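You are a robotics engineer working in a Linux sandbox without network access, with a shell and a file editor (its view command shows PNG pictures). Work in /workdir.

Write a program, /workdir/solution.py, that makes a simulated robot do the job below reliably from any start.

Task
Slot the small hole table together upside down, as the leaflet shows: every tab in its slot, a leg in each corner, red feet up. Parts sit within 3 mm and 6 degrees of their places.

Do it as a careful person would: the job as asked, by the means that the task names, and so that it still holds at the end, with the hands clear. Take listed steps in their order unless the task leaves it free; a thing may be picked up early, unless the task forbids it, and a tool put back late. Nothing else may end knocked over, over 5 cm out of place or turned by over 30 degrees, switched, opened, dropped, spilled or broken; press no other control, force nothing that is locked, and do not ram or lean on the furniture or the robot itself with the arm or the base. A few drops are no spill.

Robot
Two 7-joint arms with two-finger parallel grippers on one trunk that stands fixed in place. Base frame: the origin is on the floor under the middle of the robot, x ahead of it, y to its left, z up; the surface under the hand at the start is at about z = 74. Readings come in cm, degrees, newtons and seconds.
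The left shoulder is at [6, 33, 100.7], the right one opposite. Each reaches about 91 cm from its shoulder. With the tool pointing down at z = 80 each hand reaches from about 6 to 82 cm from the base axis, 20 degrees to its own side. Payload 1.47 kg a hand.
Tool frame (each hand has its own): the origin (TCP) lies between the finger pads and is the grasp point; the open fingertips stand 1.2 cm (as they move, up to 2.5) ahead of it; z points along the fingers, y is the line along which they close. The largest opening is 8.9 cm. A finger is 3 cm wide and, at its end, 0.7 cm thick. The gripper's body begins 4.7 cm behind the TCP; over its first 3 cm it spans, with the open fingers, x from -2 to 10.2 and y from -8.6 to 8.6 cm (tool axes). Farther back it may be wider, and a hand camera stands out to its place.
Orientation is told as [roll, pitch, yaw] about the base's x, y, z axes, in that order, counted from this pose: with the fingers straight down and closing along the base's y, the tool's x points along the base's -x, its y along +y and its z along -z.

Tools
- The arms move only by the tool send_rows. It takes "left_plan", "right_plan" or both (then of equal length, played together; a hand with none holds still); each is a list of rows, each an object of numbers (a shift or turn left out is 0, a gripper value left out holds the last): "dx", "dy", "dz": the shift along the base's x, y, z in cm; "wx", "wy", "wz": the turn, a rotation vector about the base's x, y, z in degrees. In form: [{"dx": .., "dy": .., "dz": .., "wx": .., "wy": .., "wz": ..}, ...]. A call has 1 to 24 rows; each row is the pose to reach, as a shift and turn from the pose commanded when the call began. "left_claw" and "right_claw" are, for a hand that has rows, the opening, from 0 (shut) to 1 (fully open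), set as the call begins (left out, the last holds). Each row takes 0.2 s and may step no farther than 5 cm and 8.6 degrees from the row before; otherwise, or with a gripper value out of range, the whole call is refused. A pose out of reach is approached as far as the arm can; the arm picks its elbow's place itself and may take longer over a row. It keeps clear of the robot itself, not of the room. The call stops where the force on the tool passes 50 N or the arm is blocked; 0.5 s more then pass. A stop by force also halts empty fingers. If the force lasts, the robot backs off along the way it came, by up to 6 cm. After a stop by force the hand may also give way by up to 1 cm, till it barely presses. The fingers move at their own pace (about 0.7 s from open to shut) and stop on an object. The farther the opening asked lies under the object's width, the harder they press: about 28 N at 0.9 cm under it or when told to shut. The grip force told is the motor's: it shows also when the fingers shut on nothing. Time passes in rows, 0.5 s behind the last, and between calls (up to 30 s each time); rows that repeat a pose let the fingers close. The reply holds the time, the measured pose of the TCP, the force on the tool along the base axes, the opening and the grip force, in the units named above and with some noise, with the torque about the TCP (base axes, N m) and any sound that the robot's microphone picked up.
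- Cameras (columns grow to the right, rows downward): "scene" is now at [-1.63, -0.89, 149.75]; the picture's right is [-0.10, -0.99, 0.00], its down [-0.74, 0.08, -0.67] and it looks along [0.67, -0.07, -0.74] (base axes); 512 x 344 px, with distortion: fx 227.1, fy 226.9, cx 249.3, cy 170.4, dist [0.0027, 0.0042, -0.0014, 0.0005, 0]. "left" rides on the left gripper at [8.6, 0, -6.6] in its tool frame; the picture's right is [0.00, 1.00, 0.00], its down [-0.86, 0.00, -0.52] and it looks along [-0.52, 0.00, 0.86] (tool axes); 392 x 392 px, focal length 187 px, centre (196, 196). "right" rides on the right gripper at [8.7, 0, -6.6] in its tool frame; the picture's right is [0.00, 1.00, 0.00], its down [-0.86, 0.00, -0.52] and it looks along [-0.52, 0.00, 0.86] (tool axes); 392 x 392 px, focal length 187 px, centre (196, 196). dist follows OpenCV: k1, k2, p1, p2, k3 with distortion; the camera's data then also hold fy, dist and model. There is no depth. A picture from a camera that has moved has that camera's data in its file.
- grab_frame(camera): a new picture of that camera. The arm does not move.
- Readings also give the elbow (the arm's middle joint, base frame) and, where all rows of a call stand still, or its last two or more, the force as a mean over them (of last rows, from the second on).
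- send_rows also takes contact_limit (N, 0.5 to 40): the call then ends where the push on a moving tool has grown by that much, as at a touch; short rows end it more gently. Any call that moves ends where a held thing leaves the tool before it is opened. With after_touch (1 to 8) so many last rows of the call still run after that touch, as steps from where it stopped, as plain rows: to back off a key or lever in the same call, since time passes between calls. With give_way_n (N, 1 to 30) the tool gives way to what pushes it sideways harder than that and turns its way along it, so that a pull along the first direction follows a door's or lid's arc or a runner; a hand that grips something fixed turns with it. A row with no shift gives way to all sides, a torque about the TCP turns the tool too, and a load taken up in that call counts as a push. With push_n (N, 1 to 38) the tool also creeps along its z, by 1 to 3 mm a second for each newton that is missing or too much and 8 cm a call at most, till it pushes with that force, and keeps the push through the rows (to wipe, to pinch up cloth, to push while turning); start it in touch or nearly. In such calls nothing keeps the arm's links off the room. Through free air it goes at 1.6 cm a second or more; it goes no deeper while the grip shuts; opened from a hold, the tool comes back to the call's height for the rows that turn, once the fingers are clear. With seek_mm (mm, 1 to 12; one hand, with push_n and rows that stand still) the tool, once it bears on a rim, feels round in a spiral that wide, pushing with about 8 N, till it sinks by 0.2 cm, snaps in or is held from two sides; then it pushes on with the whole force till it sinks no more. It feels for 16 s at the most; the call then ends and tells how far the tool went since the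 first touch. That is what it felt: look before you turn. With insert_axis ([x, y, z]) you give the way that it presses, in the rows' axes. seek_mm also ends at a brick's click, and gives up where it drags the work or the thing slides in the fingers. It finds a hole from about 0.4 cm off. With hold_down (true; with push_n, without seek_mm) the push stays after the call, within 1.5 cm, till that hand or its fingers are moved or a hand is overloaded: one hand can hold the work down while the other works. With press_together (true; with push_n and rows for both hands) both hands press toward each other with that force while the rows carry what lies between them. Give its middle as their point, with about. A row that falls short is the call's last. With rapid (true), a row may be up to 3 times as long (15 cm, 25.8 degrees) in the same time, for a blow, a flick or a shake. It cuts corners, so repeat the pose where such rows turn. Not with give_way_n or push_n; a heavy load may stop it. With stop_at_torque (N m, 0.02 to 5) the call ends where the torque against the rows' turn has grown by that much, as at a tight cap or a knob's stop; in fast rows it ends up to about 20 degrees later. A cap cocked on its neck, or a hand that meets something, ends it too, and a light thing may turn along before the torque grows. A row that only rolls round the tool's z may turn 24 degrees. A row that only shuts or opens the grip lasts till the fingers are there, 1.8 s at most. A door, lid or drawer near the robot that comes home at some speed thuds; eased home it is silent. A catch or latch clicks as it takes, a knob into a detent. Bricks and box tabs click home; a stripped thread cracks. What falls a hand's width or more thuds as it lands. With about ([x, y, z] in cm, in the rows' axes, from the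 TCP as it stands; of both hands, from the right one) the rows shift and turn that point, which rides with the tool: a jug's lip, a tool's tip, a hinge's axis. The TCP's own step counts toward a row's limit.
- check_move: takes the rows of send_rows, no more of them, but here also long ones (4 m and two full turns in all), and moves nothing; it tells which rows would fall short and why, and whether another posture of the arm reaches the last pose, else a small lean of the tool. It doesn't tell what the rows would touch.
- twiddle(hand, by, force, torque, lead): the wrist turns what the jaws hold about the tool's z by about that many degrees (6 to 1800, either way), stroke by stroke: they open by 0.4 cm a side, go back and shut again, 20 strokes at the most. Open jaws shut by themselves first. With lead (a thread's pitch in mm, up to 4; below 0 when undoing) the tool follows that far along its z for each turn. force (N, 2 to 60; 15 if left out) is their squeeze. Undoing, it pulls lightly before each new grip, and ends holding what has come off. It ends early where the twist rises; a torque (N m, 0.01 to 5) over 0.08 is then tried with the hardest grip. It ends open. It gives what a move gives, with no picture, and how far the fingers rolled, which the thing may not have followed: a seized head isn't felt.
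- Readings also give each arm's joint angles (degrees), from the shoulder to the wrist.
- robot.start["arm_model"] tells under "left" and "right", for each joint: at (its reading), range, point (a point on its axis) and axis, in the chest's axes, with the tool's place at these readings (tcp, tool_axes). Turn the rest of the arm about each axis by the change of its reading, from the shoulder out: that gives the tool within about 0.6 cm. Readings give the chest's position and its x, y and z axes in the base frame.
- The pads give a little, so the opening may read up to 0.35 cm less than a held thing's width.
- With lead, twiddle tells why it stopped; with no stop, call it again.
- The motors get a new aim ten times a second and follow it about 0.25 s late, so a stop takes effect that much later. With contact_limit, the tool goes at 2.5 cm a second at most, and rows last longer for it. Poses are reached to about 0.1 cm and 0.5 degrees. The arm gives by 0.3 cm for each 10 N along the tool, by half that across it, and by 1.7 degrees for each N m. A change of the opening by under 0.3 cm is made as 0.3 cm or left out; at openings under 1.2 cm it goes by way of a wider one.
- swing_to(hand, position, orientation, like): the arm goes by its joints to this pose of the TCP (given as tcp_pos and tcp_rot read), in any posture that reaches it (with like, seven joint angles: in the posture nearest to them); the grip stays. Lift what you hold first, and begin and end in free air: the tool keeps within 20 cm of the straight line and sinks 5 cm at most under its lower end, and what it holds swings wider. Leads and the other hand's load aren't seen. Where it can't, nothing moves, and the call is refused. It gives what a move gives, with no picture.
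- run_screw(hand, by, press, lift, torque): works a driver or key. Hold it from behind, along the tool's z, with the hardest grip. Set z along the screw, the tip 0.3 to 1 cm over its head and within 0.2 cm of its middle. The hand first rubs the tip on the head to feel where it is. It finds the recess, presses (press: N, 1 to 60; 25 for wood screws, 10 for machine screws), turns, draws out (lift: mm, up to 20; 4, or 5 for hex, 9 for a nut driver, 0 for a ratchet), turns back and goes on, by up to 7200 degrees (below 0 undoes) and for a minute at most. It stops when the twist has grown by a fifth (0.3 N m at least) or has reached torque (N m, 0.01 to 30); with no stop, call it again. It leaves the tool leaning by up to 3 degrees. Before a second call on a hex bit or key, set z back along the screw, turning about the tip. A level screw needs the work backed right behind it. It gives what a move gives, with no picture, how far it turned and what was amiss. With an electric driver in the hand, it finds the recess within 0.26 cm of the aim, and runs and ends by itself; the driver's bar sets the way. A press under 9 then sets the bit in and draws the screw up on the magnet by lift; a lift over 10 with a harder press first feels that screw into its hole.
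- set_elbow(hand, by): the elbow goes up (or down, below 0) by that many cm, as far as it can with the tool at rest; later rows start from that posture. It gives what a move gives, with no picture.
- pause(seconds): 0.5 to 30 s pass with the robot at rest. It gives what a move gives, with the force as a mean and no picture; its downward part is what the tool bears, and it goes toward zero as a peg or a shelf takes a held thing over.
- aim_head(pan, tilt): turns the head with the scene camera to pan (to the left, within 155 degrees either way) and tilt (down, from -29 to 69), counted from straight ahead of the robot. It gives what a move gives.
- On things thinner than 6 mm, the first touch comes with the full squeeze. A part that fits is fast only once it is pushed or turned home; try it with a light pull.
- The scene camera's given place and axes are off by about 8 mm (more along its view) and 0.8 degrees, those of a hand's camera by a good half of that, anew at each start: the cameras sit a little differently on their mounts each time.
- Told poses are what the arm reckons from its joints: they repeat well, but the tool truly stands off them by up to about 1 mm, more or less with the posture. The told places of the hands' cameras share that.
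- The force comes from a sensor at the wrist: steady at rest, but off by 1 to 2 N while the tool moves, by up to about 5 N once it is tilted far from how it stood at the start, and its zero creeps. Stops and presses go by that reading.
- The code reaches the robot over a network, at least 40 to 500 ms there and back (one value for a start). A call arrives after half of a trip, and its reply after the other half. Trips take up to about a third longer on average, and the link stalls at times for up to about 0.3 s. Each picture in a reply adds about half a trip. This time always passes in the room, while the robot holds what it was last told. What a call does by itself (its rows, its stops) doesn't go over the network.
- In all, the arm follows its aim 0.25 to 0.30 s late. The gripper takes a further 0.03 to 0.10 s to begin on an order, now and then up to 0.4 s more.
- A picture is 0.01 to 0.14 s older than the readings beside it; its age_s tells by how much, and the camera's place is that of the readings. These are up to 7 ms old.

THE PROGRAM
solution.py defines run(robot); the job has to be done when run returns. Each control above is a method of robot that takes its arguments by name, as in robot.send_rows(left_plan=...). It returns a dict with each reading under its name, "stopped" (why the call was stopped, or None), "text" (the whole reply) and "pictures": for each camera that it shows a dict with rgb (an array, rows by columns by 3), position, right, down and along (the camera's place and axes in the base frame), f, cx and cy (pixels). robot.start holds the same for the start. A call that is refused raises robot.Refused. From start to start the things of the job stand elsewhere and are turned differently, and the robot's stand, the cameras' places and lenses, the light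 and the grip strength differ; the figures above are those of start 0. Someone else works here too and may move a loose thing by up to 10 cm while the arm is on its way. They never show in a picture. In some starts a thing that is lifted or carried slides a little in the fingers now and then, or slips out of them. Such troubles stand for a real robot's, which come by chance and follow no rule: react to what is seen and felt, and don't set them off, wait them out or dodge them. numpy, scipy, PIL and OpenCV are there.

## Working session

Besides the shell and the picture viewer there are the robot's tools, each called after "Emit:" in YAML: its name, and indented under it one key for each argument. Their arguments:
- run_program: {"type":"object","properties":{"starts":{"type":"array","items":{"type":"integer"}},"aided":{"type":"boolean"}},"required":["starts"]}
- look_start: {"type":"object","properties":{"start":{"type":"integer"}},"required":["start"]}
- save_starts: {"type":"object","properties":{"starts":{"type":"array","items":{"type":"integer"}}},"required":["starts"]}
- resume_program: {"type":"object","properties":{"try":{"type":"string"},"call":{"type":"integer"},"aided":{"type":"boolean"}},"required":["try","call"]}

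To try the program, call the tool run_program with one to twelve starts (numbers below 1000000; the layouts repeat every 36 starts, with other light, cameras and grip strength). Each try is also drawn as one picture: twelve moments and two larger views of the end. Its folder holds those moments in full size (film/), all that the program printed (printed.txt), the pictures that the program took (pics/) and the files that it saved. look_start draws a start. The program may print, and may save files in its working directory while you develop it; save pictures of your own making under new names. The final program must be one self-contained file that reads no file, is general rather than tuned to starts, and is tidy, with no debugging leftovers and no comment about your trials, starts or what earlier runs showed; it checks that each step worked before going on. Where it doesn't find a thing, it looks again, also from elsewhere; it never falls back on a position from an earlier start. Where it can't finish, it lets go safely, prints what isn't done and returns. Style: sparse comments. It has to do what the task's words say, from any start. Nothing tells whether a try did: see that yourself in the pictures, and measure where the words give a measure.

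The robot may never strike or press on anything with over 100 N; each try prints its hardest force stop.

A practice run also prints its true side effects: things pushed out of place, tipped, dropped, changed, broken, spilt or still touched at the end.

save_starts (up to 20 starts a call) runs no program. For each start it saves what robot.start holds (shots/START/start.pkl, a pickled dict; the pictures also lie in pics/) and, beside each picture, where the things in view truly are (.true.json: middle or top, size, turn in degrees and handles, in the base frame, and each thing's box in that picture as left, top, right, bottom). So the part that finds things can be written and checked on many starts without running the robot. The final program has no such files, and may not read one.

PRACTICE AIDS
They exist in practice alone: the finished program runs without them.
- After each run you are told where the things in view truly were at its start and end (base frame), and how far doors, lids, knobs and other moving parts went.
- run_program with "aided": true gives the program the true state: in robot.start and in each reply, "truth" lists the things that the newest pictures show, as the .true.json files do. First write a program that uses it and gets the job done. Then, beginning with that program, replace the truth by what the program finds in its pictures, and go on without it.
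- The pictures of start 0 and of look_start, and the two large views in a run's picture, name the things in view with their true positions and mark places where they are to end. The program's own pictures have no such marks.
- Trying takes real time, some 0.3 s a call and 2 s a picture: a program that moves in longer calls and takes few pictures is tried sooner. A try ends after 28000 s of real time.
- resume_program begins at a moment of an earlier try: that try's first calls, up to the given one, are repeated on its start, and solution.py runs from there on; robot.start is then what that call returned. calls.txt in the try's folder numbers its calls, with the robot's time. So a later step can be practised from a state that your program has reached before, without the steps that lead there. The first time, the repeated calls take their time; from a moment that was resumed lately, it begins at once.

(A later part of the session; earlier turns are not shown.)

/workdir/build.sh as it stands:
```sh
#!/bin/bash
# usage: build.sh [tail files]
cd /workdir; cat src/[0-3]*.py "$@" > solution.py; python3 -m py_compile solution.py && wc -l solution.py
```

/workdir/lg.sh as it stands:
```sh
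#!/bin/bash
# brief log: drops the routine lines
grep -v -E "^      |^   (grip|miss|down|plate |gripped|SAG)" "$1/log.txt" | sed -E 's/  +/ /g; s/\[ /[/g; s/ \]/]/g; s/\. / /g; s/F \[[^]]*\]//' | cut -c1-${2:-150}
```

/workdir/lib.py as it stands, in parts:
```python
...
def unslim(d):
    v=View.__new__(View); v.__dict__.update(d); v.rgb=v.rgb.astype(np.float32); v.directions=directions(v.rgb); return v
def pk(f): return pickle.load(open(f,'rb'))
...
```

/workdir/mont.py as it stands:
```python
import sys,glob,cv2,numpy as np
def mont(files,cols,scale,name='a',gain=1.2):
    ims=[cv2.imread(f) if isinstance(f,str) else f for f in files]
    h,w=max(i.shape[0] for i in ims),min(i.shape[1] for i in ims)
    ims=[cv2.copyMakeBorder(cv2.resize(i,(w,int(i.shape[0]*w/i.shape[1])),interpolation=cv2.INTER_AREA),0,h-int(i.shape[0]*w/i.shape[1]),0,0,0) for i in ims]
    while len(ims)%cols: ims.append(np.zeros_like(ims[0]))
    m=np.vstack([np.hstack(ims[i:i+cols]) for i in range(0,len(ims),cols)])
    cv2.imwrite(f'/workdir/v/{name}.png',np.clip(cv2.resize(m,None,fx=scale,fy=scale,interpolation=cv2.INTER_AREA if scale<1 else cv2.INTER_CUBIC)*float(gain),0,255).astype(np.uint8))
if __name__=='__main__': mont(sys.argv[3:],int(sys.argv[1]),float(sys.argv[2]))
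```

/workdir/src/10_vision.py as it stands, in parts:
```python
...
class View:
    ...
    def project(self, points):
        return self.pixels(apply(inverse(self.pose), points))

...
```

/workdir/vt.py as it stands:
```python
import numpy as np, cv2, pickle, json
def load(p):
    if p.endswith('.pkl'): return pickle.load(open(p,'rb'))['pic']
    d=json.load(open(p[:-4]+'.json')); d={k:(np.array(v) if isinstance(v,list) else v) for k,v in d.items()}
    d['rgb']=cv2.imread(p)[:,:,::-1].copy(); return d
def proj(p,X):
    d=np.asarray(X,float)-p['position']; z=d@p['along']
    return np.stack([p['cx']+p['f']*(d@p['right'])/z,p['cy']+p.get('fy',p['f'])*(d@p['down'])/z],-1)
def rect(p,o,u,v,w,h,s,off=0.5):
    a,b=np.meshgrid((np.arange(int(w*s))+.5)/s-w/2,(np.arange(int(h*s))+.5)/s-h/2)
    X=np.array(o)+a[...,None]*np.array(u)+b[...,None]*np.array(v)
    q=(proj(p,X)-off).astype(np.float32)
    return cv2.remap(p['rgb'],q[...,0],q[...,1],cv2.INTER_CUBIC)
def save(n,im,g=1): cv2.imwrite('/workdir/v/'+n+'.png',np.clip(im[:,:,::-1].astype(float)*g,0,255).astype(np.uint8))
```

```bash
cd /workdir && sed -n '/== call 95/,/== call 217/p' runs/022_start40/log.txt | sed -E 's/  +/ /g; s/\[ /[/g; s/ \]/]/g; s/\. / /g' | cut -c1-130 | awk 'NR<24 || !/ aim / || NR%4==0'; sed -n '/== call 327/,$p' runs/022_start40/log.txt | sed -E 's/  +/ /g' | cut -c1-150
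```

```text
== call 95
take long rib left [71.96 30.89 79.4 -179.97 -0 0.] grasp [0 0 -0.6 0 25 0.] merit 0.0
 seen [0.24 0.43 0 0.18 -0 0.] 0.53 98 F [-1 -0.3 -0.2]
 seen [0.04 -0.04 -0 -0.13 -0 0.] 0.75 138 F [-0.9 -0.5 0.4]
 seen [0.21 -0.41 -0 0.01 -0 0.] 0.92 136 F [-0.2 -0.3 0.1]
 seen [0.06 -0.4 -0 -0.07 -0 0.] 0.78 115 F [-0.5 0.2 -0.1]
 seen [0.59 0.41 -0 0.03 -0 0.] 0.6 89 F [-0.3 -0.5 -0.3]
 gripped [71.38 30.91 78.83 -180 24.8 0.4] F [-0.6 -4.5 -0.2] T [-0.05 -0.21 0.13] w 0.41 
 grip [0.3 -0.02 0 0.02 0.02 -0.] 0.66 41
 plate [71.54 12.05 74.59 93.99] 0.91 290
 miss [0.07 -0.1 0.09 -0.23 0.12 -0.09]
 down [67.73 11.03 79.11 93.8 24.8 -0.1] F [-0.2 -0.3 -2.2] T [0.11 -0.02 0.03] w 0.41 stopped in row 14 (left hand): the force on
 SAG 0.08
 grip [0.4 -0.03 0 0.01 0.04 -0.] 0.77 46
 plate [71.56 12.07 74.61 93.97] 0.9 251
 miss [0.34 -0.02 0.02 -0.2 0.16 -0.09]
 [0.03 -0.03 1.22 -0.2 0.16 -0.09] F [-0.21 -0.09 0.] aim 1.2 
 [-0.01 -0.01 0.76 -0.16 0.16 -0.18] F [0.3 -0.02 -0.5] aim 0.75 
 [0.02 -0.05 0.47 -0.16 -0.04 -0.18] F [-1.16 0.58 4.1] aim 0.25 
 [0 -0.04 0.45 -0.26 0.06 -0.18] F [0.55 0.66 5.5] aim 0.25 
 [0.19 -0.05 0.44 -0.08 0.06 -0.36] F [-0.98 -1.13 5.7] aim 0.25 
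 [-0.13 -0.06 0.45 -0.18 0.06 -0.36] F [-0.51 -1.57 5.9] aim 0.25 
 [0.05 -0.07 0.44 0.32 0.06 -0.36] F [-0.84 0.86 5.7] aim 0.25 
 [0.02 -0.05 0.45 -0.59 0.16 -0.54] F [-0.48 -1.07 5.3] aim 0.25 
 [-0.11 -0.11 0.41 -0.59 0.26 -0.54] F [-0.48 -1.07 5.2] aim 0.25 
 [-0.27 0.02 0.39 -0.06 0.26 -0.18] F [0.47 -0.43 2.9] aim 0.25 
 RETRY
 grip [0.5 0.04 0 0.01 0.04 -0.] 0.75 41
 plate [71.54 12.09 74.62 93.95] 0.89 285
 miss [0.45 0.03 0.05 -0.02 0.21 -0.18]
 grip [0.65 -0.01 0 0.02 0.03 -0.] 0.78 45
 plate [71.54 12.07 74.62 93.98] 0.92 281
 miss [0.67 -0.05 -0.05 -0.04 0.24 -0.18]
 grip [0.46 0.03 0 -0 0.01 -0.] 0.79 42
 plate [71.54 12.06 74.6 94.] 0.92 276
 miss [0.46 -0.02 -0.04 -0.05 0.24 -0.18]
 grip [-0.07 -0.03 0 0.01 0.05 -0.] 0.73 43
 plate [71.54 12.06 74.61 93.93] 0.92 273
 miss [-0.1 -0 -0.1 0.02 0.3 -0.18]
 down [67.74 8.85 78.99 93.8 25 -0.2] F [-0.1 -0.4 -2.2] T [0.02 -0.04 0.03] w 0.41 stopped in row 15 (left hand): the force on th
 SAG -0.12
 grip [-0.04 -0.02 0 -0.09 0.02 -0.] 0.71 42
 plate [71.55 12.08 74.61 93.97] 0.92 239
 miss [-0.1 -0.02 0 -0.1 -0.18 -0.18]
 [0.02 -0.04 1.18 -0.1 -0.18 -0.18] F [-0.3 0.02 0.2] aim 1.2 
 [0.16 -0.1 0.53 -0.07 -0.08 -0.46] F [-0.89 -1.24 5.7] aim 0.25 
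 [0.27 -0.11 0.51 -0.2 0.02 -0.18] F [0.96 -0.67 5.6] aim 0.25 
 [0.16 -0.08 0.51 -0.76 -0.28 -0.27] F [-0.47 -0.97 5.5] aim 0.25 
 RETRY
 grip [0.03 0.06 0 0.23 0.02 -0.] 0.69 41
 plate [71.53 12.09 74.6 93.97] 0.92 276
 miss [-0.04 -0.02 0.04 0.18 -0.16 -0.09]
 down [67.84 8.95 78.91 94 24.4 -0.1] F [0.1 -0.7 -2.2] T [0.1 0 0.02] w 0.41 stopped in row 16 (left hand): the force on the tool
 SAG -0.05
 grip [-0.05 -0.02 0 -0.08 0.06 -0.] 0.69 41
 plate [71.51 12.09 74.6 93.97] 0.93 241
 miss [-0.1 0.05 0.06 0.1 -0.1 -0.09]
 [-0.08 0.02 0.56 0.1 -0.1 -0.09] F [0.11 0.09 -0.2] aim 0.25 
 [-0.06 -0.01 -0.44 0.14 -0.3 -0.19] F [-0.29 0.12 1.6] aim -0.85 
 plate [71.55 12.3 74.6 95.08] 0.05 12
 PLATE SEARCHED [54.93 9.19 74.61 82.76 -0 0.]
 FITTED long rib [3.5 -16.3 -0.89 11.87 1.73 -3.8] 0.15 26
 plate [54.94 9.2 74.62 82.78] 0.97 1721
 review long apron [-0.02 0.04 0.01 0.01 -0 0.] 0.89 652
 FOUND ('long rib', array([72.59, 9.17, 74.24, 95.77, 0 , 90.]), 0.97, [95, 145, 155, 83, 79], np.float32(1.41))
== call 217
== call 327
RESCUE long rib [ 79.35 2.12 74.26 -135.18 -0. -90. ]
hand over at [ 52. 0. 86. -60. 0. -45.]
take long rib right [ 79.35 2.12 74.26 -135.18 -0. -90. ] grasp [ 3.79 -2.29 -2.5 15. 0. 90. ] merit -5.5
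 seen [ 0.03 -0.02 0.15 0.06 0.14 -0.55] 0.95 121 F [-0.7 0.1 -0.4]
 seen [ 0. 0.01 0.02 -0.13 0.02 0.24] 0.86 101 F [-0.4 0. -0.5]
 gripped [ 75.1 1.2 76.57 -135.5 14.8 0. ] F [0.9 0.2 2.1] T [ 0.01 -0.08 -0.04] w 5.0 
 grip [-0.17 -0.06 0.09 -0.33 -0.22 -0.43] 0.24 28
take long rib left [ 51.86 0.23 86.24 119.77 0.14 44.86] grasp [ 0.5 0. -0.6 0. 15. 0. ] merit 1.4
 seen [-0.09 0.41 0.05 0.66 0.22 1.14] 0.14 26 F [-0.3 0. -0.1]
TROUBLE the long rib was no longer there
 plate [54.98 9.04 74.61 82.7 ] 0.87 935
 review leg [-0.01 0.05 -0. 0.13 -0. 0. ] 0.84 203
== call 362
GAVE UP there was no place to set a long rib down
```

View /workdir/runs/022_start40/film.png

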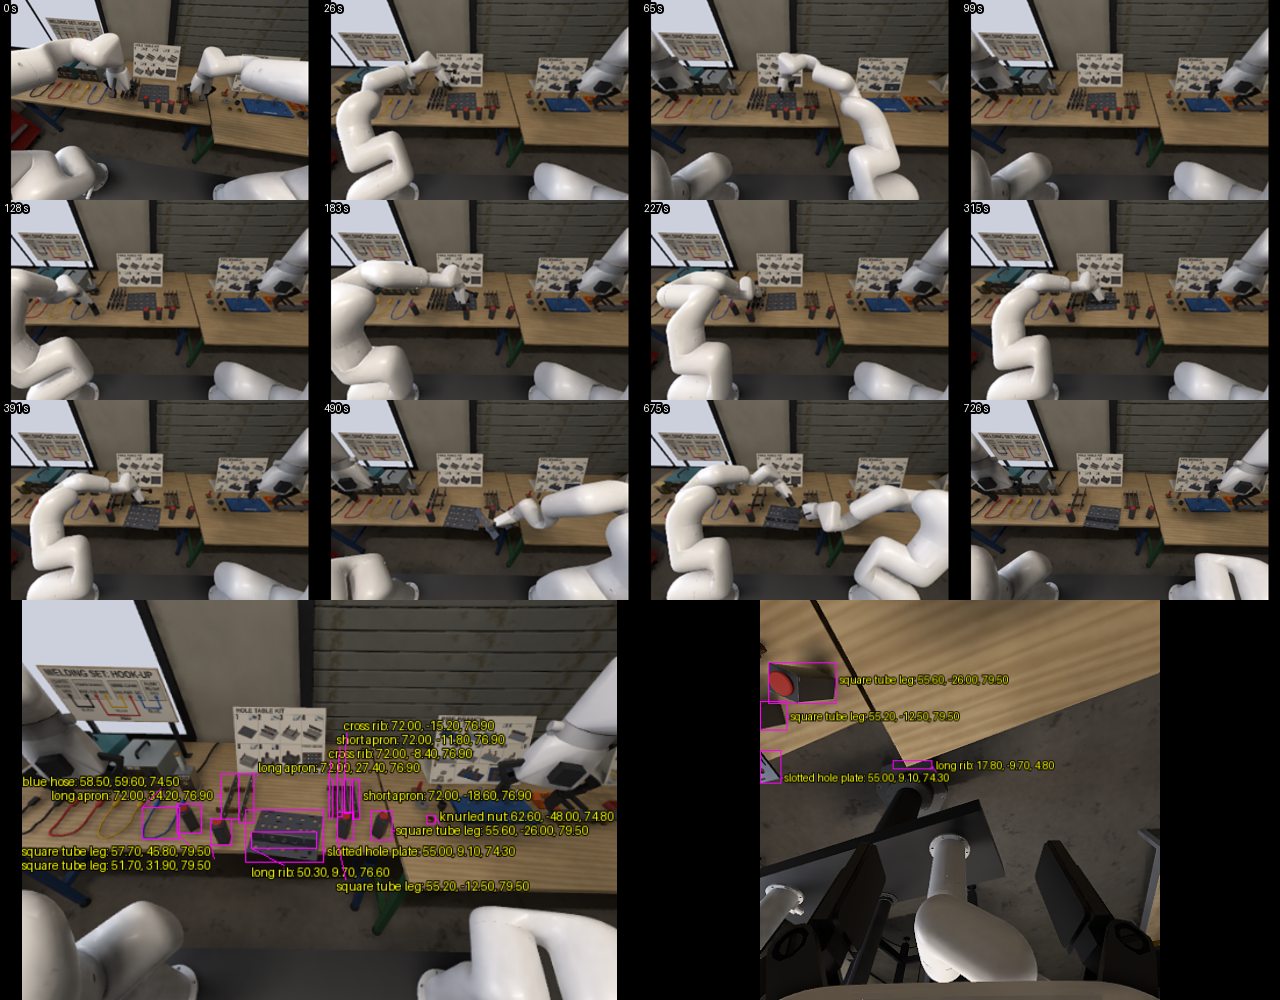

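```bash
cd /workdir && grep -n "FITTED" -B16 runs/022_start40/log.txt | head -18 | sed -E 's/  +/ /g' | cut -c1-140; grep -E "^(18[5-9]|19[0-9]|20[0-3])\b" runs/022_start40/calls.txt | cut -c1-170; ls runs/022_start40/pics/*.png | tail -14 | xargs -n1 basename | tr '\n' ' '; python3 mont.py 3 0.9 $(ls runs/022_start40/pics/3[2-4]*.png | sed -n '3,8p')
```

```text
96- down [67.84 8.95 78.91 94. 24.4 -0.1 ] F [ 0.1 -0.7 -2.2] T [0.1 0. 0.02] w 0.41 stopped in row 16 (left hand): the force on the tool ch
97- SAG -0.05
98- grip [-0.05 -0.02 0. -0.08 0.06 -0. ] 0.69 41
99- plate [71.51 12.09 74.6 93.97] 0.93 241
100- miss [-0.1 0.05 0.06 0.1 -0.1 -0.09]
101- [ 0.01 0.05 1.16 0.2 -0.1 -0.09] F [-0.01 -0.1 0. ] aim 1.2 
102- [ 0. -0.01 0.76 0.14 -0.1 -0.18] F [-0.01 -0.1 -0.2 ] aim 0.75 
103- [-0.04 -0.05 0.48 0.18 -0.1 -0.28] F [0.22 0.29 4.5 ] aim 0.25 
104- [-0.08 0.02 0.56 0.1 -0.1 -0.09] F [ 0.11 0.09 -0.2 ] aim 0.25 
105- [-0.09 0.02 0.25 0.1 -0.1 -0.09] F [ 0.19 -0.21 -0.4 ] aim -0.02 
106- [-0.12 -0. -0.06 0.1 -0.1 -0.09] F [ 0.31 0.08 -0.3 ] aim -0.3 
107- [-0.13 0.02 -0.24 0.1 -0.1 -0.09] F [ 0.21 0.09 -0.3 ] aim -0.58 
108- [-0.06 -0.01 -0.44 0.14 -0.3 -0.19] F [-0.29 0.12 1.6 ] aim -0.85 
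109- [-0.1 -0.04 -0.49 0.18 -0.1 -0.28] F [-0.41 -0.07 5.5 ] aim -1.04 
110- plate [71.55 12.3 74.6 95.08] 0.05 12
111- PLATE SEARCHED [54.93 9.19 74.61 82.76 -0. 0. ]
112: FITTED long rib [ 3.5 -16.3 -0.89 11.87 1.73 -3.8 ] 0.15 26
--
185 376.4 s send_rows
186 377.7 s send_rows
187 379.1 s send_rows
188 380.7 s send_rows
189 382.0 s pause
190 382.4 s grab_frame
191 383.8 s send_rows
192 385.0 s send_rows
193 386.5 s send_rows
194 390.1 s send_rows
195 391.4 s send_rows
196 392.7 s send_rows
197 394.0 s send_rows
198 395.2 s send_rows
199 396.5 s send_rows
200 398.6 s send_rows
201 400.3 s send_rows
202 401.6 s send_rows
203 403.1 s send_rows
364_left.png 366_left.png 368_left.png 370_left.png 372_left.png 378_right.png 381_right.png 390_right.png 394_left.png 401_right.png 403_right.png 405_right.png 407_right.png 409_right.png 
```

View /workdir/v/a.png

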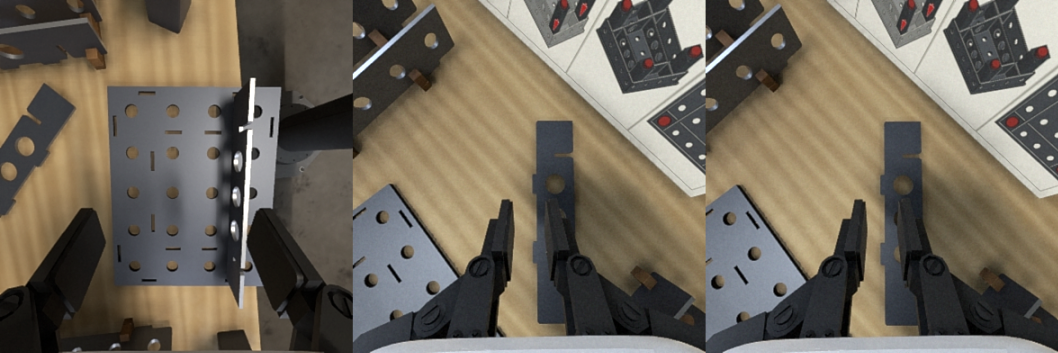

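```bash
cd /workdir && sed -n '/== call 217/,/== call 256/p' runs/022_start40/log.txt | sed -E 's/  +/ /g' | cut -c1-150; sed -n '244,258p' runs/022_start40/calls.txt; cat > e5.py <<'E'

def run(robot):
    for i in range(6):
        robot.pause(seconds=1); robot.grab_frame(camera='left')
E
./build.sh devtail.py e5.py
```

```text
== call 217
RESCUE long rib [72.59 9.17 74.24 95.77 0. 90. ]
hand over at [ 44. -8. 86. -150. 0. -45.]
take long rib left [ 72.59 9.17 74.24 -84.23 -0. -90. ] grasp [ 0. -2.04 -2.25 180. -0. -90. ] merit -2.0
 seen [ 0.03 -0.01 0.02 -0.17 0.02 0.24] 0.89 116 F [-0.5 -0.7 -0.4]
 seen [-0.02 0.04 0. 0.08 -0.01 -0.11] 0.9 112 F [-0.6 -0.5 -0.5]
 gripped [70.38 8.86 76.37 95.8 0.3 -0.7 ] F [-1.2 -1. 3.7] T [ 0.12 0.08 -0.05] w 4.49 
 grip [-0.02 -0.04 -0.04 0.08 -0.05 -0.4 ] 0.91 109
take long rib right [ 44.01 -7.95 85.98 -149.75 0.47 -44.8 ] grasp [ 6. 0. -0.6 0. 15. 0. ] merit -1.3
 seen [ 0.09 0.16 0.06 -0.07 -0.12 -0.4 ] 0.6 100 F [-0.5 0.5 0.1]
 seen [-0.12 0.4 -0.01 -0.07 0.27 2.32] 0.72 101 F [-0.3 0.7 -0.2]
 seen [ 0.02 -0.4 0.12 0.02 -0.11 -1.21] 0.77 109 F [-0.4 0.7 -0.3]
 seen [-0.02 0.41 0.01 -0.02 -0.1 1.73] 0.7 98 F [-0.3 0.7 -0.3]
 gripped [ 38.68 -10.67 85.42 -160.5 11.3 -45.2 ] F [-0.6 2.9 0.4] T [ 0.03 -0.05 0.06] w 0.41 
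== call 250
park at [ 75.62 5.93 79. -135. -0. 0. ]
 down [ 71.37 1.67 78.32 -134.9 15.3 0.3 ] F [-0.3 0.4 -2.1] T [-0.15 0.01 -0.03] w 0.41 stopped in row 17 (right hand): the force on the tool changed
== call 256
244 477.1 s send_rows
245 478.4 s pause
246 478.8 s grab_frame
247 480.5 s send_rows
248 481.7 s send_rows
249 484.0 s send_rows
250 490.2 s send_rows
251 491.9 s send_rows
252 494.7 s send_rows
253 498.1 s send_rows
254 502.4 s send_rows
255 503.7 s send_rows
256 505.4 s send_rows
257 507.2 s send_rows
258 511.2 s send_rows
1796 solution.py
```

Emit:
resume_program:
  try: "runs/022_start40"
  call: 193

```text
start 40: the program ran to its end; ended at 401 s after 12 calls; force stops 0; side effects: ht rib1 is still touched; picture: runs/023_start40/film.png
truly, at the start (base frame, cm): slotted hole plate middle [71.6, 12.0, 74.3], turned -86.0 degrees; long rib middle [72.0, 37.6, 76.9], turned 0.0 degrees; long apron middle [72.0, 34.2, 76.9], turned 0.0 degrees; long rib middle [72.0, 30.8, 76.9], turned 0.0 degrees; long apron middle [72.0, 27.4, 76.9], turned 0.0 degrees; cross rib middle [72.0, -8.4, 76.9], turned 0.0 degrees; short apron middle [72.0, -11.8, 76.9], turned 0.0 degrees; cross rib middle [72.0, -15.2, 76.9], turned 0.0 degrees; short apron middle [72.0, -18.6, 76.9], turned 0.0 degrees; square tube leg middle [54.2, -2.9, 79.5], turned -100.0 degrees; square tube leg middle [55.2, -12.5, 79.5], turned 61.0 degrees; square tube leg middle [56.2, 15.7, 79.5], turned -167.0 degrees; square tube leg middle [53.9, 6.3, 79.5], turned -101.0 degrees; knurled nut middle [62.6, -48.0, 74.8], turned -90.0 degrees; pipe flange middle [70.4, -47.0, 74.9], turned -90.0 degrees
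truly, at the end (base frame, cm): slotted hole plate middle [55.0, 9.1, 74.3], turned -97.0 degrees; long rib middle [72.0, 37.6, 76.9], turned 0.0 degrees; long apron middle [72.0, 34.2, 76.9], turned 0.0 degrees; long rib middle [66.8, 8.4, 77.5], turned -86.0 degrees; long apron middle [72.0, 27.4, 76.9], turned 0.0 degrees; cross rib middle [72.0, -8.4, 76.9], turned 0.0 degrees; short apron middle [72.0, -11.8, 76.9], turned 0.0 degrees; cross rib middle [72.0, -15.2, 76.9], turned 0.0 degrees; short apron middle [72.0, -18.6, 76.9], turned 0.0 degrees; square tube leg middle [55.6, -26.0, 79.5], turned -135.0 degrees; square tube leg middle [55.2, -12.5, 79.5], turned 61.0 degrees; square tube leg middle [57.7, 45.8, 79.5], turned -135.0 degrees; square tube leg middle [51.7, 31.9, 79.5], turned -91.0 degrees; leaflet middle [100.4, 14.9, 87.3], turned -90.0 degrees; knurled nut middle [62.6, -48.0, 74.8], turned -90.0 degrees; knurled nut middle [62.6, -55.0, 74.8], turned -90.0 degrees
```

```bash
cd /workdir && cat runs/023_start40/calls.txt | tail -14 | tr '\n' ';'; python3 mont.py 3 0.8 $(ls runs/022_start40/pics/*left.png | awk -F/ '$4+0>215 && $4+0<240' | tail -2) $(ls runs/023_start40/pics/*left.png | head -4);  ls runs/022_start40/pics/*left.png | awk -F/ '$4+0>205 && $4+0<250'
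```

```text
192 385.0 s send_rows;193 386.5 s send_rows;194 388.8 s pause;195 389.2 s grab_frame;196 391.2 s pause;197 391.6 s grab_frame;198 393.6 s pause;199 393.9 s grab_frame;200 396.0 s pause;201 396.3 s grab_frame;202 398.4 s pause;203 398.7 s grab_frame;204 400.7 s pause;205 401.1 s grab_frame;runs/022_start40/pics/219_left.png
runs/022_start40/pics/226_left.png
runs/022_start40/pics/242_left.png
runs/022_start40/pics/247_left.png
runs/022_start40/pics/249_left.png
```

View /workdir/v/a.png

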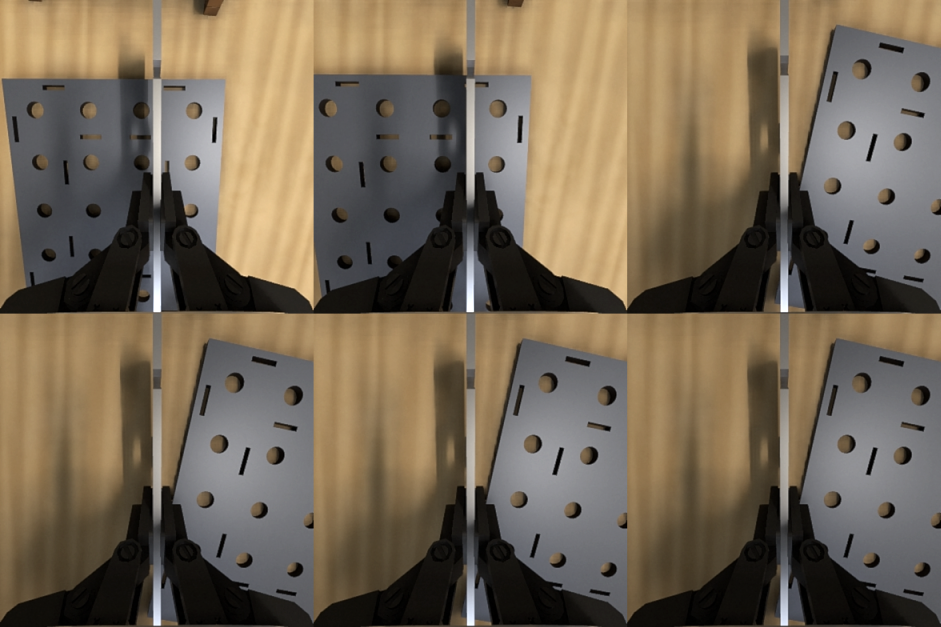

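```bash
cd /workdir && cat > e5.py <<'E'

def run(robot):
    def p(r): print(r['clock'],r['left_tcp_pos'],r['left_contact_force'],r['left_torque'],r['left_grip_width'],r['stopped'],r.get('sound'))
    p(robot.start)
    for i in range(3):
        p(robot.pause(seconds=2))
    robot.grab_frame(camera='left')
    r=robot.send_rows(left_plan=[dict(dz=-0.5)]*3); p(r); print(r['text'][-300:])
    for i in range(3):
        p(robot.pause(seconds=1))
    robot.grab_frame(camera='left')
E
./build.sh devtail.py e5.py
```

```text
1803 solution.py
```

Emit:
resume_program:
  try: "runs/022_start40"
  call: 192

```text
start 40: the program ran to its end; ended at 402 s after 9 calls; force stops 0; side effects: ht rib1 is still touched; picture: runs/024_start40/film.png
truly, at the start (base frame, cm): slotted hole plate middle [71.6, 12.0, 74.3], turned -86.0 degrees; long rib middle [72.0, 37.6, 76.9], turned 0.0 degrees; long apron middle [72.0, 34.2, 76.9], turned 0.0 degrees; long rib middle [72.0, 30.8, 76.9], turned 0.0 degrees; long apron middle [72.0, 27.4, 76.9], turned 0.0 degrees; cross rib middle [72.0, -8.4, 76.9], turned 0.0 degrees; short apron middle [72.0, -11.8, 76.9], turned 0.0 degrees; cross rib middle [72.0, -15.2, 76.9], turned 0.0 degrees; short apron middle [72.0, -18.6, 76.9], turned 0.0 degrees; square tube leg middle [54.2, -2.9, 79.5], turned -100.0 degrees; square tube leg middle [55.2, -12.5, 79.5], turned 61.0 degrees; square tube leg middle [56.2, 15.7, 79.5], turned -167.0 degrees; square tube leg middle [53.9, 6.3, 79.5], turned -101.0 degrees; knurled nut middle [62.6, -48.0, 74.8], turned -90.0 degrees; pipe flange middle [70.4, -47.0, 74.9], turned -90.0 degrees
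truly, at the end (base frame, cm): slotted hole plate middle [71.6, 12.0, 74.3], turned -86.0 degrees; long rib middle [72.0, 37.6, 76.9], turned 0.0 degrees; long apron middle [72.0, 34.2, 76.9], turned 0.0 degrees; long rib middle [66.8, 8.4, 77.1], turned -86.0 degrees; long apron middle [72.0, 27.4, 76.9], turned 0.0 degrees; cross rib middle [72.0, -8.4, 76.9], turned 0.0 degrees; short apron middle [72.0, -11.8, 76.9], turned 0.0 degrees; cross rib middle [72.0, -15.2, 76.9], turned 0.0 degrees; short apron middle [72.0, -18.6, 76.9], turned 0.0 degrees; square tube leg middle [55.6, -26.0, 79.5], turned -135.0 degrees; square tube leg middle [55.2, -12.5, 79.5], turned 61.0 degrees; square tube leg middle [57.7, 45.8, 79.5], turned -135.0 degrees; square tube leg middle [51.7, 31.9, 79.5], turned -91.0 degrees; leaflet middle [100.4, 14.9, 87.3], turned -90.0 degrees; knurled nut middle [62.6, -48.0, 74.8], turned -90.0 degrees; knurled nut middle [62.6, -55.0, 74.8], turned -90.0 degrees
385.0 [66.72, 8.98, 79.19] [0.1, -0.6, -3.0] [0.07, 0.0, 0.0] 0.41 None None
387.9 [66.72, 8.98, 79.19] [0.0, -0.7, -3.0] [0.07, -0.01, 0.01] 0.41 None None
390.7 [66.72, 8.98, 79.19] [0.1, -0.5, -3.0] [0.05, 0.0, 0.0] 0.41 None None
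393.6 [66.72, 8.98, 79.19] [0.0, -0.5, -2.9] [0.06, 0.0, 0.0] 0.41 None None
395.6 [66.77, 8.96, 78.88] [-0.1, -0.8, 2.3] [0.06, -0.01, 0.01] 0.41 None None
.2
right_joint angles: [-26.6, -23.1, 1.1, 114.5, 0.6, 88.5, -5.6]
right_elbow: [0.09, -29.89, 129.69]
left joints allow a turn about the tool's z of: [130.0, -280.0]
chest position: [0.0, 0.0, 100.69]
chest axes: [[1.0, 0.0, 0.0001], [0.0, 1.0, 0.0], [-0.0001, 0.0, 1.0]]
head pan, tilt: [0.0, 45.0]
397.5 [66.77, 8.96, 78.88] [0.1, -1.0, 2.4] [0.07, -0.01, 0.01] 0.41 None None
399.3 [66.76, 8.96, 78.88] [0.1, -1.0, 2.4] [0.06, -0.01, 0.01] 0.41 None None
401.2 [66.76, 8.96, 78.88] [0.1, -1.0, 2.5] [0.05, -0.01, 0.01] 0.41 None None
```

```bash
cd /workdir && ./lg.sh runs/022_start62 130 | sed -n '4,200p' | grep -v "seen \[" | awk '!s[$0]++' | tail -32; echo; ./lg.sh runs/022_start41 130 | sed -n '4,400p' | grep -v -E "review|seen \[" | head -90
```

```text
RESCUE long apron [46.46 5.43 74.13 94.2 -0.07 -97.15]
 review long apron [-0.04 -0.02 -0.03 0.02 -0.06 0.09] 0.89 353
== call 526
RESCUE long apron [46.49 5.39 74.16 94.25 -0.04 -97.06]
 review long apron [0.02 0 0.01 0.06 0.02 -0.21] 0.92 517
== call 536
RESCUE long apron [46.48 5.41 74.15 94.23 0.01 -97.27]
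 review long apron [0.03 0 -0.01 -0.13 0.06 0.08] 0.87 471
== call 548
RESCUE long apron [46.49 5.45 74.15 94.19 -0.12 -97.19]
 review long apron [-0.03 -0.05 -0.04 0.08 -0.09 0.18] 0.93 370
== call 556
RESCUE long apron [46.52 5.42 74.21 94.27 -0.03 -97.01]
 review long apron [0.04 0.05 0.02 0.07 0.03 -0.05] 0.94 520
== call 566
RESCUE long apron [46.5 5.46 74.16 94.23 0.04 -97.06]
 review long apron [0.02 0.05 0.03 -0.06 0.05 -0.18] 0.85 456
== call 578
RESCUE long apron [46.47 5.47 74.11 94.19 -0.03 -97.24]
 review long apron [-0.07 -0.08 -0.05 0.05 -0.05 0.47] 0.95 379
== call 586
RESCUE long apron [46.51 5.41 74.19 94.23 0.02 -96.77]
 review long apron [0.05 0.01 0.01 -0.1 0.05 -0.26] 0.95 497
== call 596
RESCUE long apron [46.5 5.46 74.18 94.2 -0.08 -97.02]
 review long apron [-0.01 0.09 0.07 -0.03 0.01 -0.22] 0.88 460
== call 608
RESCUE long apron [46.45 5.44 74.08 94.19 -0.11 -97.24]
 review long apron [-0.06 -0.07 -0.05 0.06 -0.02 -0.08] 0.9 357
== call 616
RESCUE long apron [46.49 5.39 74.16 94.21 -0.04 -97.32]
GAVE UP the fingers had no room at a long apron

== call 47
take long rib left [61.98 32.64 79.39 179.99 -0 0.] grasp [0 0 -0.6 0 25 0.] merit 0.0
 FITTED long rib [0.02 0.02 0.03 0.09 0 0.02] 0.85 137
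== call 93
take long rib left [61.98 25.84 79.39 -179.98 -0 0.] grasp [0 0 -0.6 0 25 0.] merit 0.0
TROUBLE a long rib slipped out of the fingers
 FOUND ('long rib', array([62.14, 26.35, 80.8 , -179.89, 0 , -0.]), 0.96, [131, 182, 131, 91], np.float32(0.95))
== call 126
take long rib left [62.14 26.35 80.8 -179.89 0 -0.] grasp [0 0 -0.6 0 25 0.] merit 0.0
 met [62.33 26.64 81.1 -180 25.2 -0.1]  T [0.02 -0.12 0.] w 2.16 stopped in row 4 (left hand): the force on the tool changed by as
TROUBLE the fingers met something beside the long rib
== call 146
take long rib left [62.13 26.35 80.81 -179.9 0 -0.] grasp [0 0 -0.6 0 25 0.] merit 0.0
 met [62.12 26.76 81.1 179.9 24.8 -0.2]  T [0.04 -0.05 0.01] w 2.2 stopped in row 3 (left hand): the force on the tool passed its 
TROUBLE the fingers met something beside the long rib
== call 166
take long rib left [62.14 26.35 80.8 -179.83 0 -0.] grasp [0 0 -0.6 0 25 0.] merit 0.0
 FITTED long rib [-0.04 0.02 0.08 -0.2 0.1 0.01] 0.8 130
== call 209
take cross rib left [61.97 -13.39 79.41 179.96 -0 0.] grasp [0 0 -0.6 0 25 0.] merit 0.0
 FITTED cross rib [0.01 0 0.06 -0.23 0.08 0.03] 0.89 85
== call 256
park at [44.16 -25.6 85 135 -0 0.]
take leg right [64.17 -29 85 151.54 -0 0.] grasp [0 0 -1.4 0 15 0.] merit 0.0
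== call 273
take cross rib right [61.95 -20.2 79.41 179.96 -0 0.] grasp [0 0 -0.6 0 25 0.] merit 0.0
TROUBLE the cross rib was no longer there
 FOUND ('short apron', array([61.96, -24.03, 79.4 , -0.05, -0.13, 6.64]), 0.8, [113, 122, 117, 118], np.float32(0.51))
== call 303
RESCUE short apron [61.96 -24.03 79.4 -0.05 -0.13 6.64]
park at [42.16 10.4 79 -90 -0 0.]
take short apron right [61.96 -24.03 79.4 179.95 0.13 -6.64] grasp [0 0 -0.6 0 -0 0.] merit -0.5
== call 329
take cross rib right [61.97 -20.18 79.41 179.89 -0 0.] grasp [0 0 -0.6 0 25 0.] merit 0.0
 FITTED cross rib [-0.01 0.03 0.06 -0 0.38 0.01] 0.86 89
== call 375
take long apron left [62 22.46 79.4 -179.98 -0 0.] grasp [0 0 -0.6 0 25 0.] merit 0.0
 FITTED long apron [0.03 -0.03 0.03 -0.11 -0.23 -0.16] 0.92 135
== call 431
take long apron left [62.13 29.26 79.4 179.96 -0 0.] grasp [0 0 -0.6 0 25 0.] merit 0.0
TROUBLE the long apron was no longer there
== call 458
take long apron left [62.15 29.67 79.4 179.98 -0 0.] grasp [0 0 -0.6 0 25 0.] merit 0.0
 FITTED long apron [0.07 0.06 0.08 -0.18 0.38 0.04] 0.82 138
== call 492
take short apron left [42.16 10.4 79 90 -0 0.] grasp [0 0 -0.6 0 25 0.] merit 0.0
TROUBLE the short apron was no longer there
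== call 514
take short apron left [42.22 10.39 79.01 90 -0 0.] grasp [0 0 -0.6 0 25 0.] merit 0.0
 FITTED short apron [0.03 0.02 0.05 -0.19 0.67 -0.14] 0.82 108
== call 559
park at [46.16 -15.6 85 90 -0 0.]
take leg left [48.95 -14.54 84.98 92.4 -0 0.] grasp [0 0 -1.4 0 15 0.] merit 0.0
== call 573
take short apron right [61.97 -16.8 79.42 179.95 -0 0.] grasp [0 0 -0.6 0 25 0.] merit 0.0
 RETRY
 RETRY
 FITTED short apron [-0.01 0.27 -0.29 1.26 3.95 -0.67] 0.56 74
 PLATE SEARCHED [58.17 4.37 74.62 79.56 -0 0.]
 FOUND ('short apron', array([55.76, -7.38, 79.63, 169.24, -0.01, 0.38]), 0.64, [71, 150, 77, 76, 82], np.float32(0.22))
== call 730
RESCUE short apron [55.76 -7.38 79.63 169.24 -0.01 0.38]
park at [54.16 42.4 79 180 -0 0.]
take short apron left [55.76 -7.38 79.63 169.24 -0.01 0.38] grasp [0 0 -0.6 0 25 0.] merit -0.3
== call 758
take short apron left [54.16 42.4 79 180 -0 0.] grasp [0 0 -0.6 0 25 0.] merit 0.0
 FITTED short apron [0.06 -0.01 0.09 0.29 0.78 -0.05] 0.86 118
== call 801
take leg left [44.11 26.38 84.96 -128.64 -0 0.] grasp [0 0 -1.4 0 15 0.] merit 0.0
 FITTED leg [0.13 -0.04 -0.11 0.78 0.31 0.45] 0.53 24
== call 834
take leg right [54.35 -29.92 84.99 155.91 -0 0.] grasp [0 0 -1.4 0 15 0.] merit 0.0
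 PLATE SEARCHED [58.16 4.4 74.63 79.47 -0 0.]
 PLATE SEARCHED [58.15 4.38 74.62 79.48 -0 0.]
 FITTED leg [0.09 -0.06 0.01 -0.2 0.33 -0.18] 0.65 32
== call 867
take leg left [44.42 -25.6 84.99 134.39 -0 0.] grasp [0 0 -1.4 0 15 0.] merit 0.0
 FITTED leg [0.03 0.01 -0.01 0.12 0.24 0.35] 0.7 31
== call 901
take leg left [46.15 -15.66 84.99 90.95 -0 0.] grasp [0 0 -1.4 0 15 0.] merit 0.0
 FITTED leg [0.03 0.03 -0.04 -0.23 -0.03 0.04] 0.64 29
== call 933
 check long rib [-0.01 -0.05 0.03] [0.02 0.1 0.2] 0.81 537
 check long rib [0.01 0.05 0.03] [-0.09 -0.03 0.05] 0.78 534
 check cross rib [0.03 0.01 -0.01] [-0.08 -0 0.09] 0.83 381
 check cross rib [0.01 0.01 0.02] [-0.09 0.04 -0.02] 0.85 389
 check long apron [-0.39 0.08 0.16] [0.01 0.01 -6.66] 0.53 256
 check long apron [-0.02 0.02 0.06] [0.04 0.06 0.17] 0.75 450
 check short apron [0.01 0.03 -0.04] [0.17 -0.1 -0.37] 0.71 212
 check short apron [-0.03 -0.08 -0.04] [0.11 -0.23 0.73] 0.86 276
```

```bash
cd /workdir && ./lg.sh runs/022_start41 130 | sed -n '/== call 933/,$p' | grep -v -E "review" | sed -n '10,50p'; ls runs/022_start41/ | grep -E "final|search|state09" | tr '\n' ' '; cat > t12.py <<'E'
from lib import *
from mont import mont
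d=pk('runs/022_start41/final.pkl'); V=[unslim(v) for v in d['views']]
ims=[]
for v in V[:3]+V[-1:]:
    im=cv2.resize(np.clip(v.rgb*1.5,0,255).astype(np.uint8),None,fx=2,fy=2,interpolation=cv2.INTER_CUBIC)
    x,y=np.clip((v.project(d['plate'][:3,3])*2).astype(int),300,484); ims.append(im[y-300:y+300,x-300:x+300,::-1])
mont(ims,2,1,gain=1)
E
python3 t12.py
```

```text
 check leg [0.03 0.1 -0.05] [1.42 -1.1 -0.68] 0.76 134
 check leg [-0.09 0.05 -0.08] [0.1 0.37 0.02] 0.67 87
 check leg [0 0.05 -0.05] [0.42 -0.35 -0.37] 0.78 173
 check leg [-0.01 -0 -0.05] [1.05 -0.01 -0.31] 0.7 138
 FOUND ('long apron', array([47.74, 6.48, 79.12, -100.5 , 0 , -0.]), 0.85, [195, 187, 47], np.float32(0.76))
== call 951
take long apron left [47.74 6.48 79.12 79.5 -0 0.] grasp [-2 0 -0.6 0 25 0.] merit -1.0
 seen [0.15 -0.42 -0 0.05 0 -0.] 0.82 132 
 seen [-0.21 0.45 -0 0.15 0 -0.] 0.88 144 
 seen [0.11 -0.45 0 -0.25 0 -0.] 0.83 129 
 seen [-0.12 0.49 -0 0.31 0 -0.] 0.39 46 
TROUBLE the long apron was no longer there
== call 974
RESCUE long apron [48.13 6.32 79.12 79.48 -0 0.]
park at [42.16 26.4 79 90 -0 0.]
take long apron left [48.13 6.32 79.12 79.48 -0 0.] grasp [-3 0 -0.6 0 25 0.] merit -1.5
 seen [0.05 0.44 -0 0.11 0 -0.] 0.9 138 
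 seen [0.15 -0.46 -0 -0.12 0 -0.] 0.77 118 
 seen [-0.16 0.44 -0 -0.03 0 -0.] 0.99 151 
 seen [-0.09 -0.47 -0 -0.01 0 -0.] 0.54 62 
 seen [0.08 0.55 -0 0.54 0 -0.] 0.34 37 
TROUBLE the long apron was no longer there
== call 999
RESCUE long apron [48.15 6.38 79.13 79.48 -0 0.]
park at [42.16 26.4 79 90 -0 0.]
take long apron left [48.15 6.38 79.13 79.48 -0 0.] grasp [-3 0 -0.6 0 25 0.] merit -1.5
 seen [-0.05 0.49 -0 0.16 0 -0.] 0.6 92 
 seen [0 0.34 0 -0.18 0 -0.] 0.8 121 
 seen [0.03 -0.46 -0 -0.18 0 -0.] 0.89 136 
 seen [-0.09 -0.39 0 0.17 0 -0.] 0.54 62 
 seen [0.03 0.49 -0 0.2 0 -0.] 0.36 41 
TROUBLE the long apron was no longer there
== call 1024
RESCUE long apron [48.13 6.29 79.13 79.47 -0 0.]
park at [42.16 26.4 79 90 -0 0.]
take long apron left [48.13 6.29 79.13 79.47 -0 0.] grasp [-3 0 -0.6 0 25 0.] merit -1.5
 seen [0.05 0.42 -0 0.01 0 -0.] 0.94 144 
 seen [0.19 -0.41 -0 0.04 0 -0.] 0.83 127 
 seen [-0.21 0.45 -0 0.01 0 -0.] 0.95 147 
 seen [-0.16 -0.5 -0 -0.06 0 -0.] 0.57 65 
 seen [0.19 0.52 -0 0.2 0 -0.] 0.46 50 
final.pkl search0126.pkl search0303.pkl search0730.pkl search0951.pkl search1129.pkl search1180.pkl search1197.pkl search1262.pkl state0901.pkl state0933.pkl state0951.pkl state0974.pkl state0999.pkl 
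```

View /workdir/v/a.png

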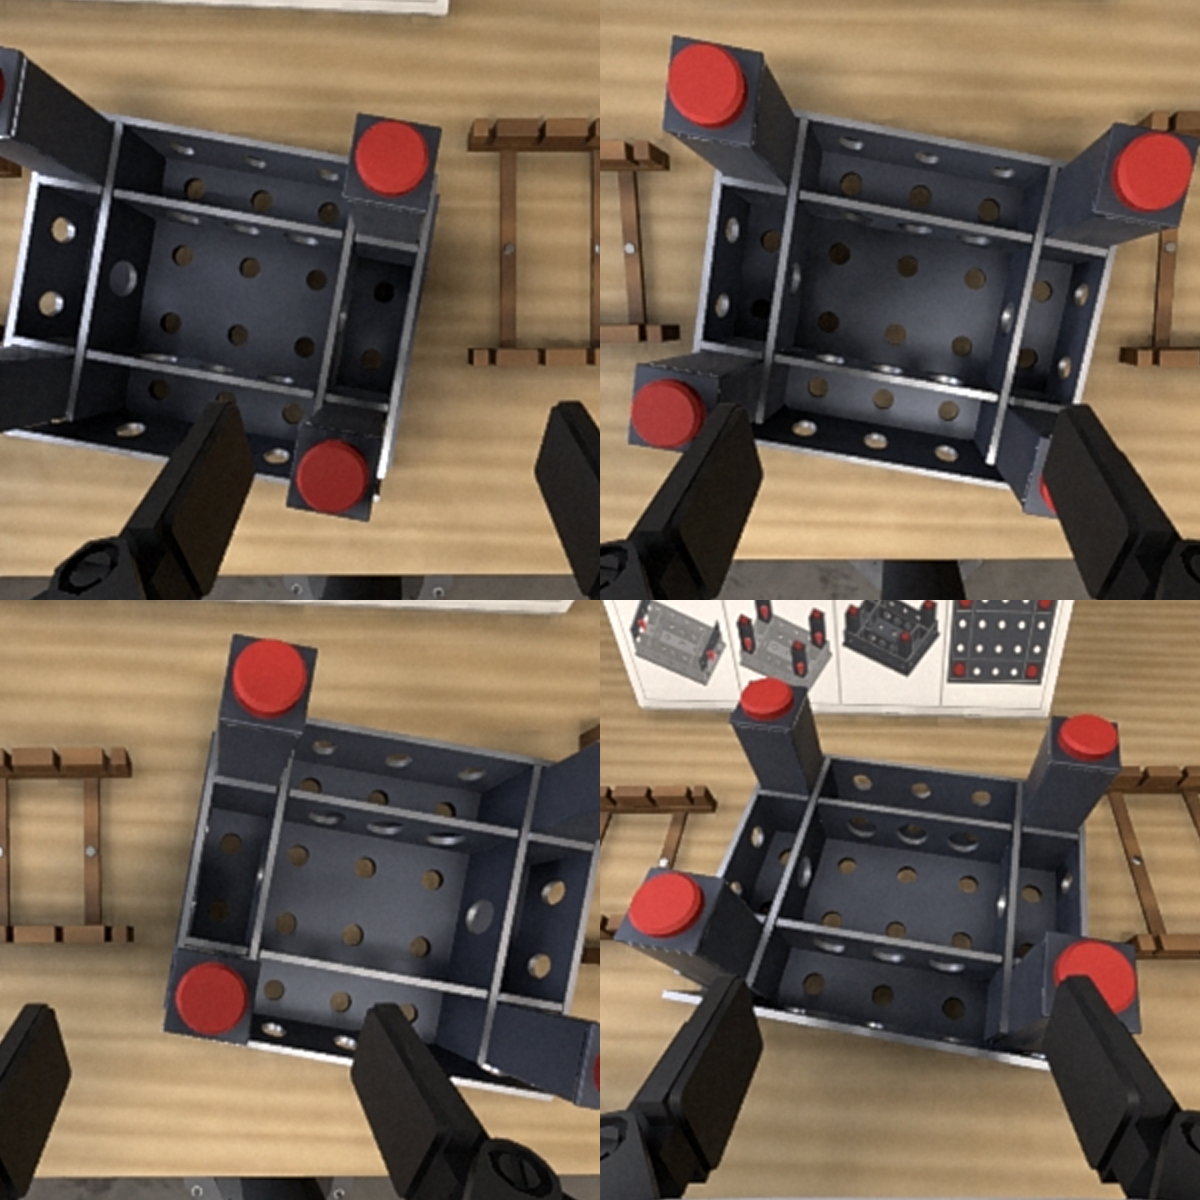

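```bash
cd /workdir && sed -E 's/  +/ /g; s/\[ /[/g; s/ \]/]/g; s/\. / /g' runs/022_start62/log.txt | awk '/take long apron/{f=1} f' | cut -c1-120 | head -48 | awk '!/ aim / || NR%2==0'; echo; grep -E "SWING|SHORT" runs/022_start*/log.txt | sed -E 's/  +/ /g; s/T \[[^]]*\]//' | cut -c6-230 | awk '!s[substr($0,1,60)]++' | head; python3 mont.py 3 0.9 runs/022_start40/pics/{381_right,390_right,394_left}.png
```

```text
take long apron left [67.12 22.5 79.37 179.99 -0 0.] grasp [0 0 -0.6 0 25 0.] merit 0.0
 seen [0.03 -0.52 -0 -0.08 -0 0.] 0.76 150 F [-0.5 -0.6 0.4]
 seen [-0.11 0.46 -0 0.02 -0 0.] 0.87 173 F [-0.3 -0.6 0.5]
 seen [0.03 -0.42 -0 -0 -0 0.] 0.73 145 F [-0.1 -0.5 0.3]
 seen [-0.05 0.42 -0 -0.04 -0 0.] 0.59 91 F [0.1 -0.7 0.4]
 seen [0.09 -0.46 -0 -0.09 -0 0.] 0.45 69 F [-0.2 -0.7 0.4]
 seen [-0.08 0.45 0 0.07 -0 0.] 0.57 89 F [-0.1 -0.5 0.3]
 gripped [67.08 22.56 78.71 180 24.8 0.6] F [0.1 -5.1 0.9] T [-0.05 0.26 0.02] w 0.4 
 grip [0.11 -0.04 -0 0.11 -0.08 0.] 0.8 48
 plate [61.69 6.44 74.61 95.21] 0.81 491
 miss [0.05 -0.04 0.04 0.09 0.22 -0.18]
 down [53.21 5.81 84.13 95.2 24.9 -0.1] F [0.6 -0.4 -1.4] T [0.13 0.09 -0.05] w 0.4 stopped in row 9 (left hand): the fo
 SAG 0.69
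 grip [-0.28 -0.01 0 -0 0.11 0.] 0.97 57
 plate [61.7 6.42 74.62 95.12] 0.8 483
 miss [-0.25 0.08 -0.01 0.18 0.34 -0.18]
 [0.01 0.14 5.29 -0.32 -0.16 -0.18] F [0.2 -0.02 0.1] aim 5.25 
 [-0.03 0.19 4.31 -0.32 -0.26 -0.18] F [0.22 0.18 -0.1] aim 4.25 
 [0.05 -0.02 0.4 -0.26 -0.67 -0.09] F [-0.99 1.29 3.6] aim 0.25 
 [0.01 -0.02 0.27 -0.26 -0.87 -0.09] F [-0.84 0.68 4.7] aim 0.09 
 [0.12 -0.02 0.25 -0.16 -0.27 -0.09] F [1.24 2.6 7.4] aim -0.06 
 [-0.04 -0.06 0.22 0.34 0.03 -0.09] F [-0.18 1.32 6.9] aim -0.06 
 [0.15 -0.06 0.21 0.08 0.24 -0.18] F [0.1 2.2 7.9] aim -0.06 
 plate [61.7 6.47 74.59 95.32] 0.85 599
 FITTED long apron [0.29 0.14 0.31 -0.01 -0.72 16.82] 0.43 77
 plate [61.78 6.43 74.55 95.22] 0.83 2671
 FOUND ('long apron', array([46.45, 5.45, 74.38, 94.2 , -0 , -90.02]), 0.81, [112, 139, 153, 36], np.float32(0.87))
== call 400
RESCUE long apron [46.45 5.45 74.38 94.2 -0 -90.02]
TROUBLE the fingers had no room at a long apron
 plate [61.77 6.45 74.58 95.24] 0.82 3247
 review long apron [0.02 0.22 -0.03 -0.12 0.03 -6.8] 0.91 480
== call 412
RESCUE long apron [46.48 5.48 74.16 94.17 -0.12 -96.81]
TROUBLE the fingers had no room at a long apron
 plate [61.78 6.41 74.58 95.24] 0.86 1739
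 review long apron [-0.04 -0.01 -0.03 -0.04 -0.05 -0.4] 0.98 354
== call 420
RESCUE long apron [46.52 5.44 74.18 94.22 -0.15 -97.21]
TROUBLE the fingers had no room at a long apron

022_start15/log.txt: SWING to [ 57.09 -13.65 90. -179.85 25. 0. ] from [ 56.95 -7.75 89.97 162.9 26.9 -0.1 ] F [ 0.7 -0.3 0.1]  w 2.15 
022_start41/log.txt: SHORT of [49.32 4.35 85.13 79.26 24.9 0. ] at [49.41 4.3 90.04 79. 24.7 -0.1 ] F [-2.1 0.7 -2.9]  w 0.4 stopped in row 2 (left hand): the force on the tool changed by as much as was asked; the commanded p
022_start41/log.txt: SHORT of [49.25 4.16 85.09 79.22 25.2 0. ] at [49.32 4.15 92.09 79.2 25.2 0.2 ] F [-1.9 0.4 -3.2]  w 0.4 stopped in row 1 (left hand): the force on the tool changed by as much as was asked; the commanded 
022_start41/log.txt: SHORT of [42.16 24.4 80.39 90. 25.2 0. ] at [42.1 24.41 80.88 89.9 24.8 -0.4 ] F [-1.8 0.4 -2.9]  w 0.4 stopped in row 4 (left hand): the force on the tool changed by as much as was asked; the commanded p
022_start41/log.txt: SHORT of [42.16 26.4 80.39 90. 25.2 0. ] at [42.24 26.27 80.88 90.2 25.1 -0.1 ] F [-1.8 0.4 -3.2]  w 0.4 stopped in row 5 (left hand): the force on the tool changed by as much as was asked; the commanded 
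022_start41/log.txt: SWING to [42.16 26.4 80.39 90. 25.2 0. ] from [42.23 26.34 80.87 90. 25.1 -0.4 ] F [-3.1 1.6 7. ]  w 0.4 
```

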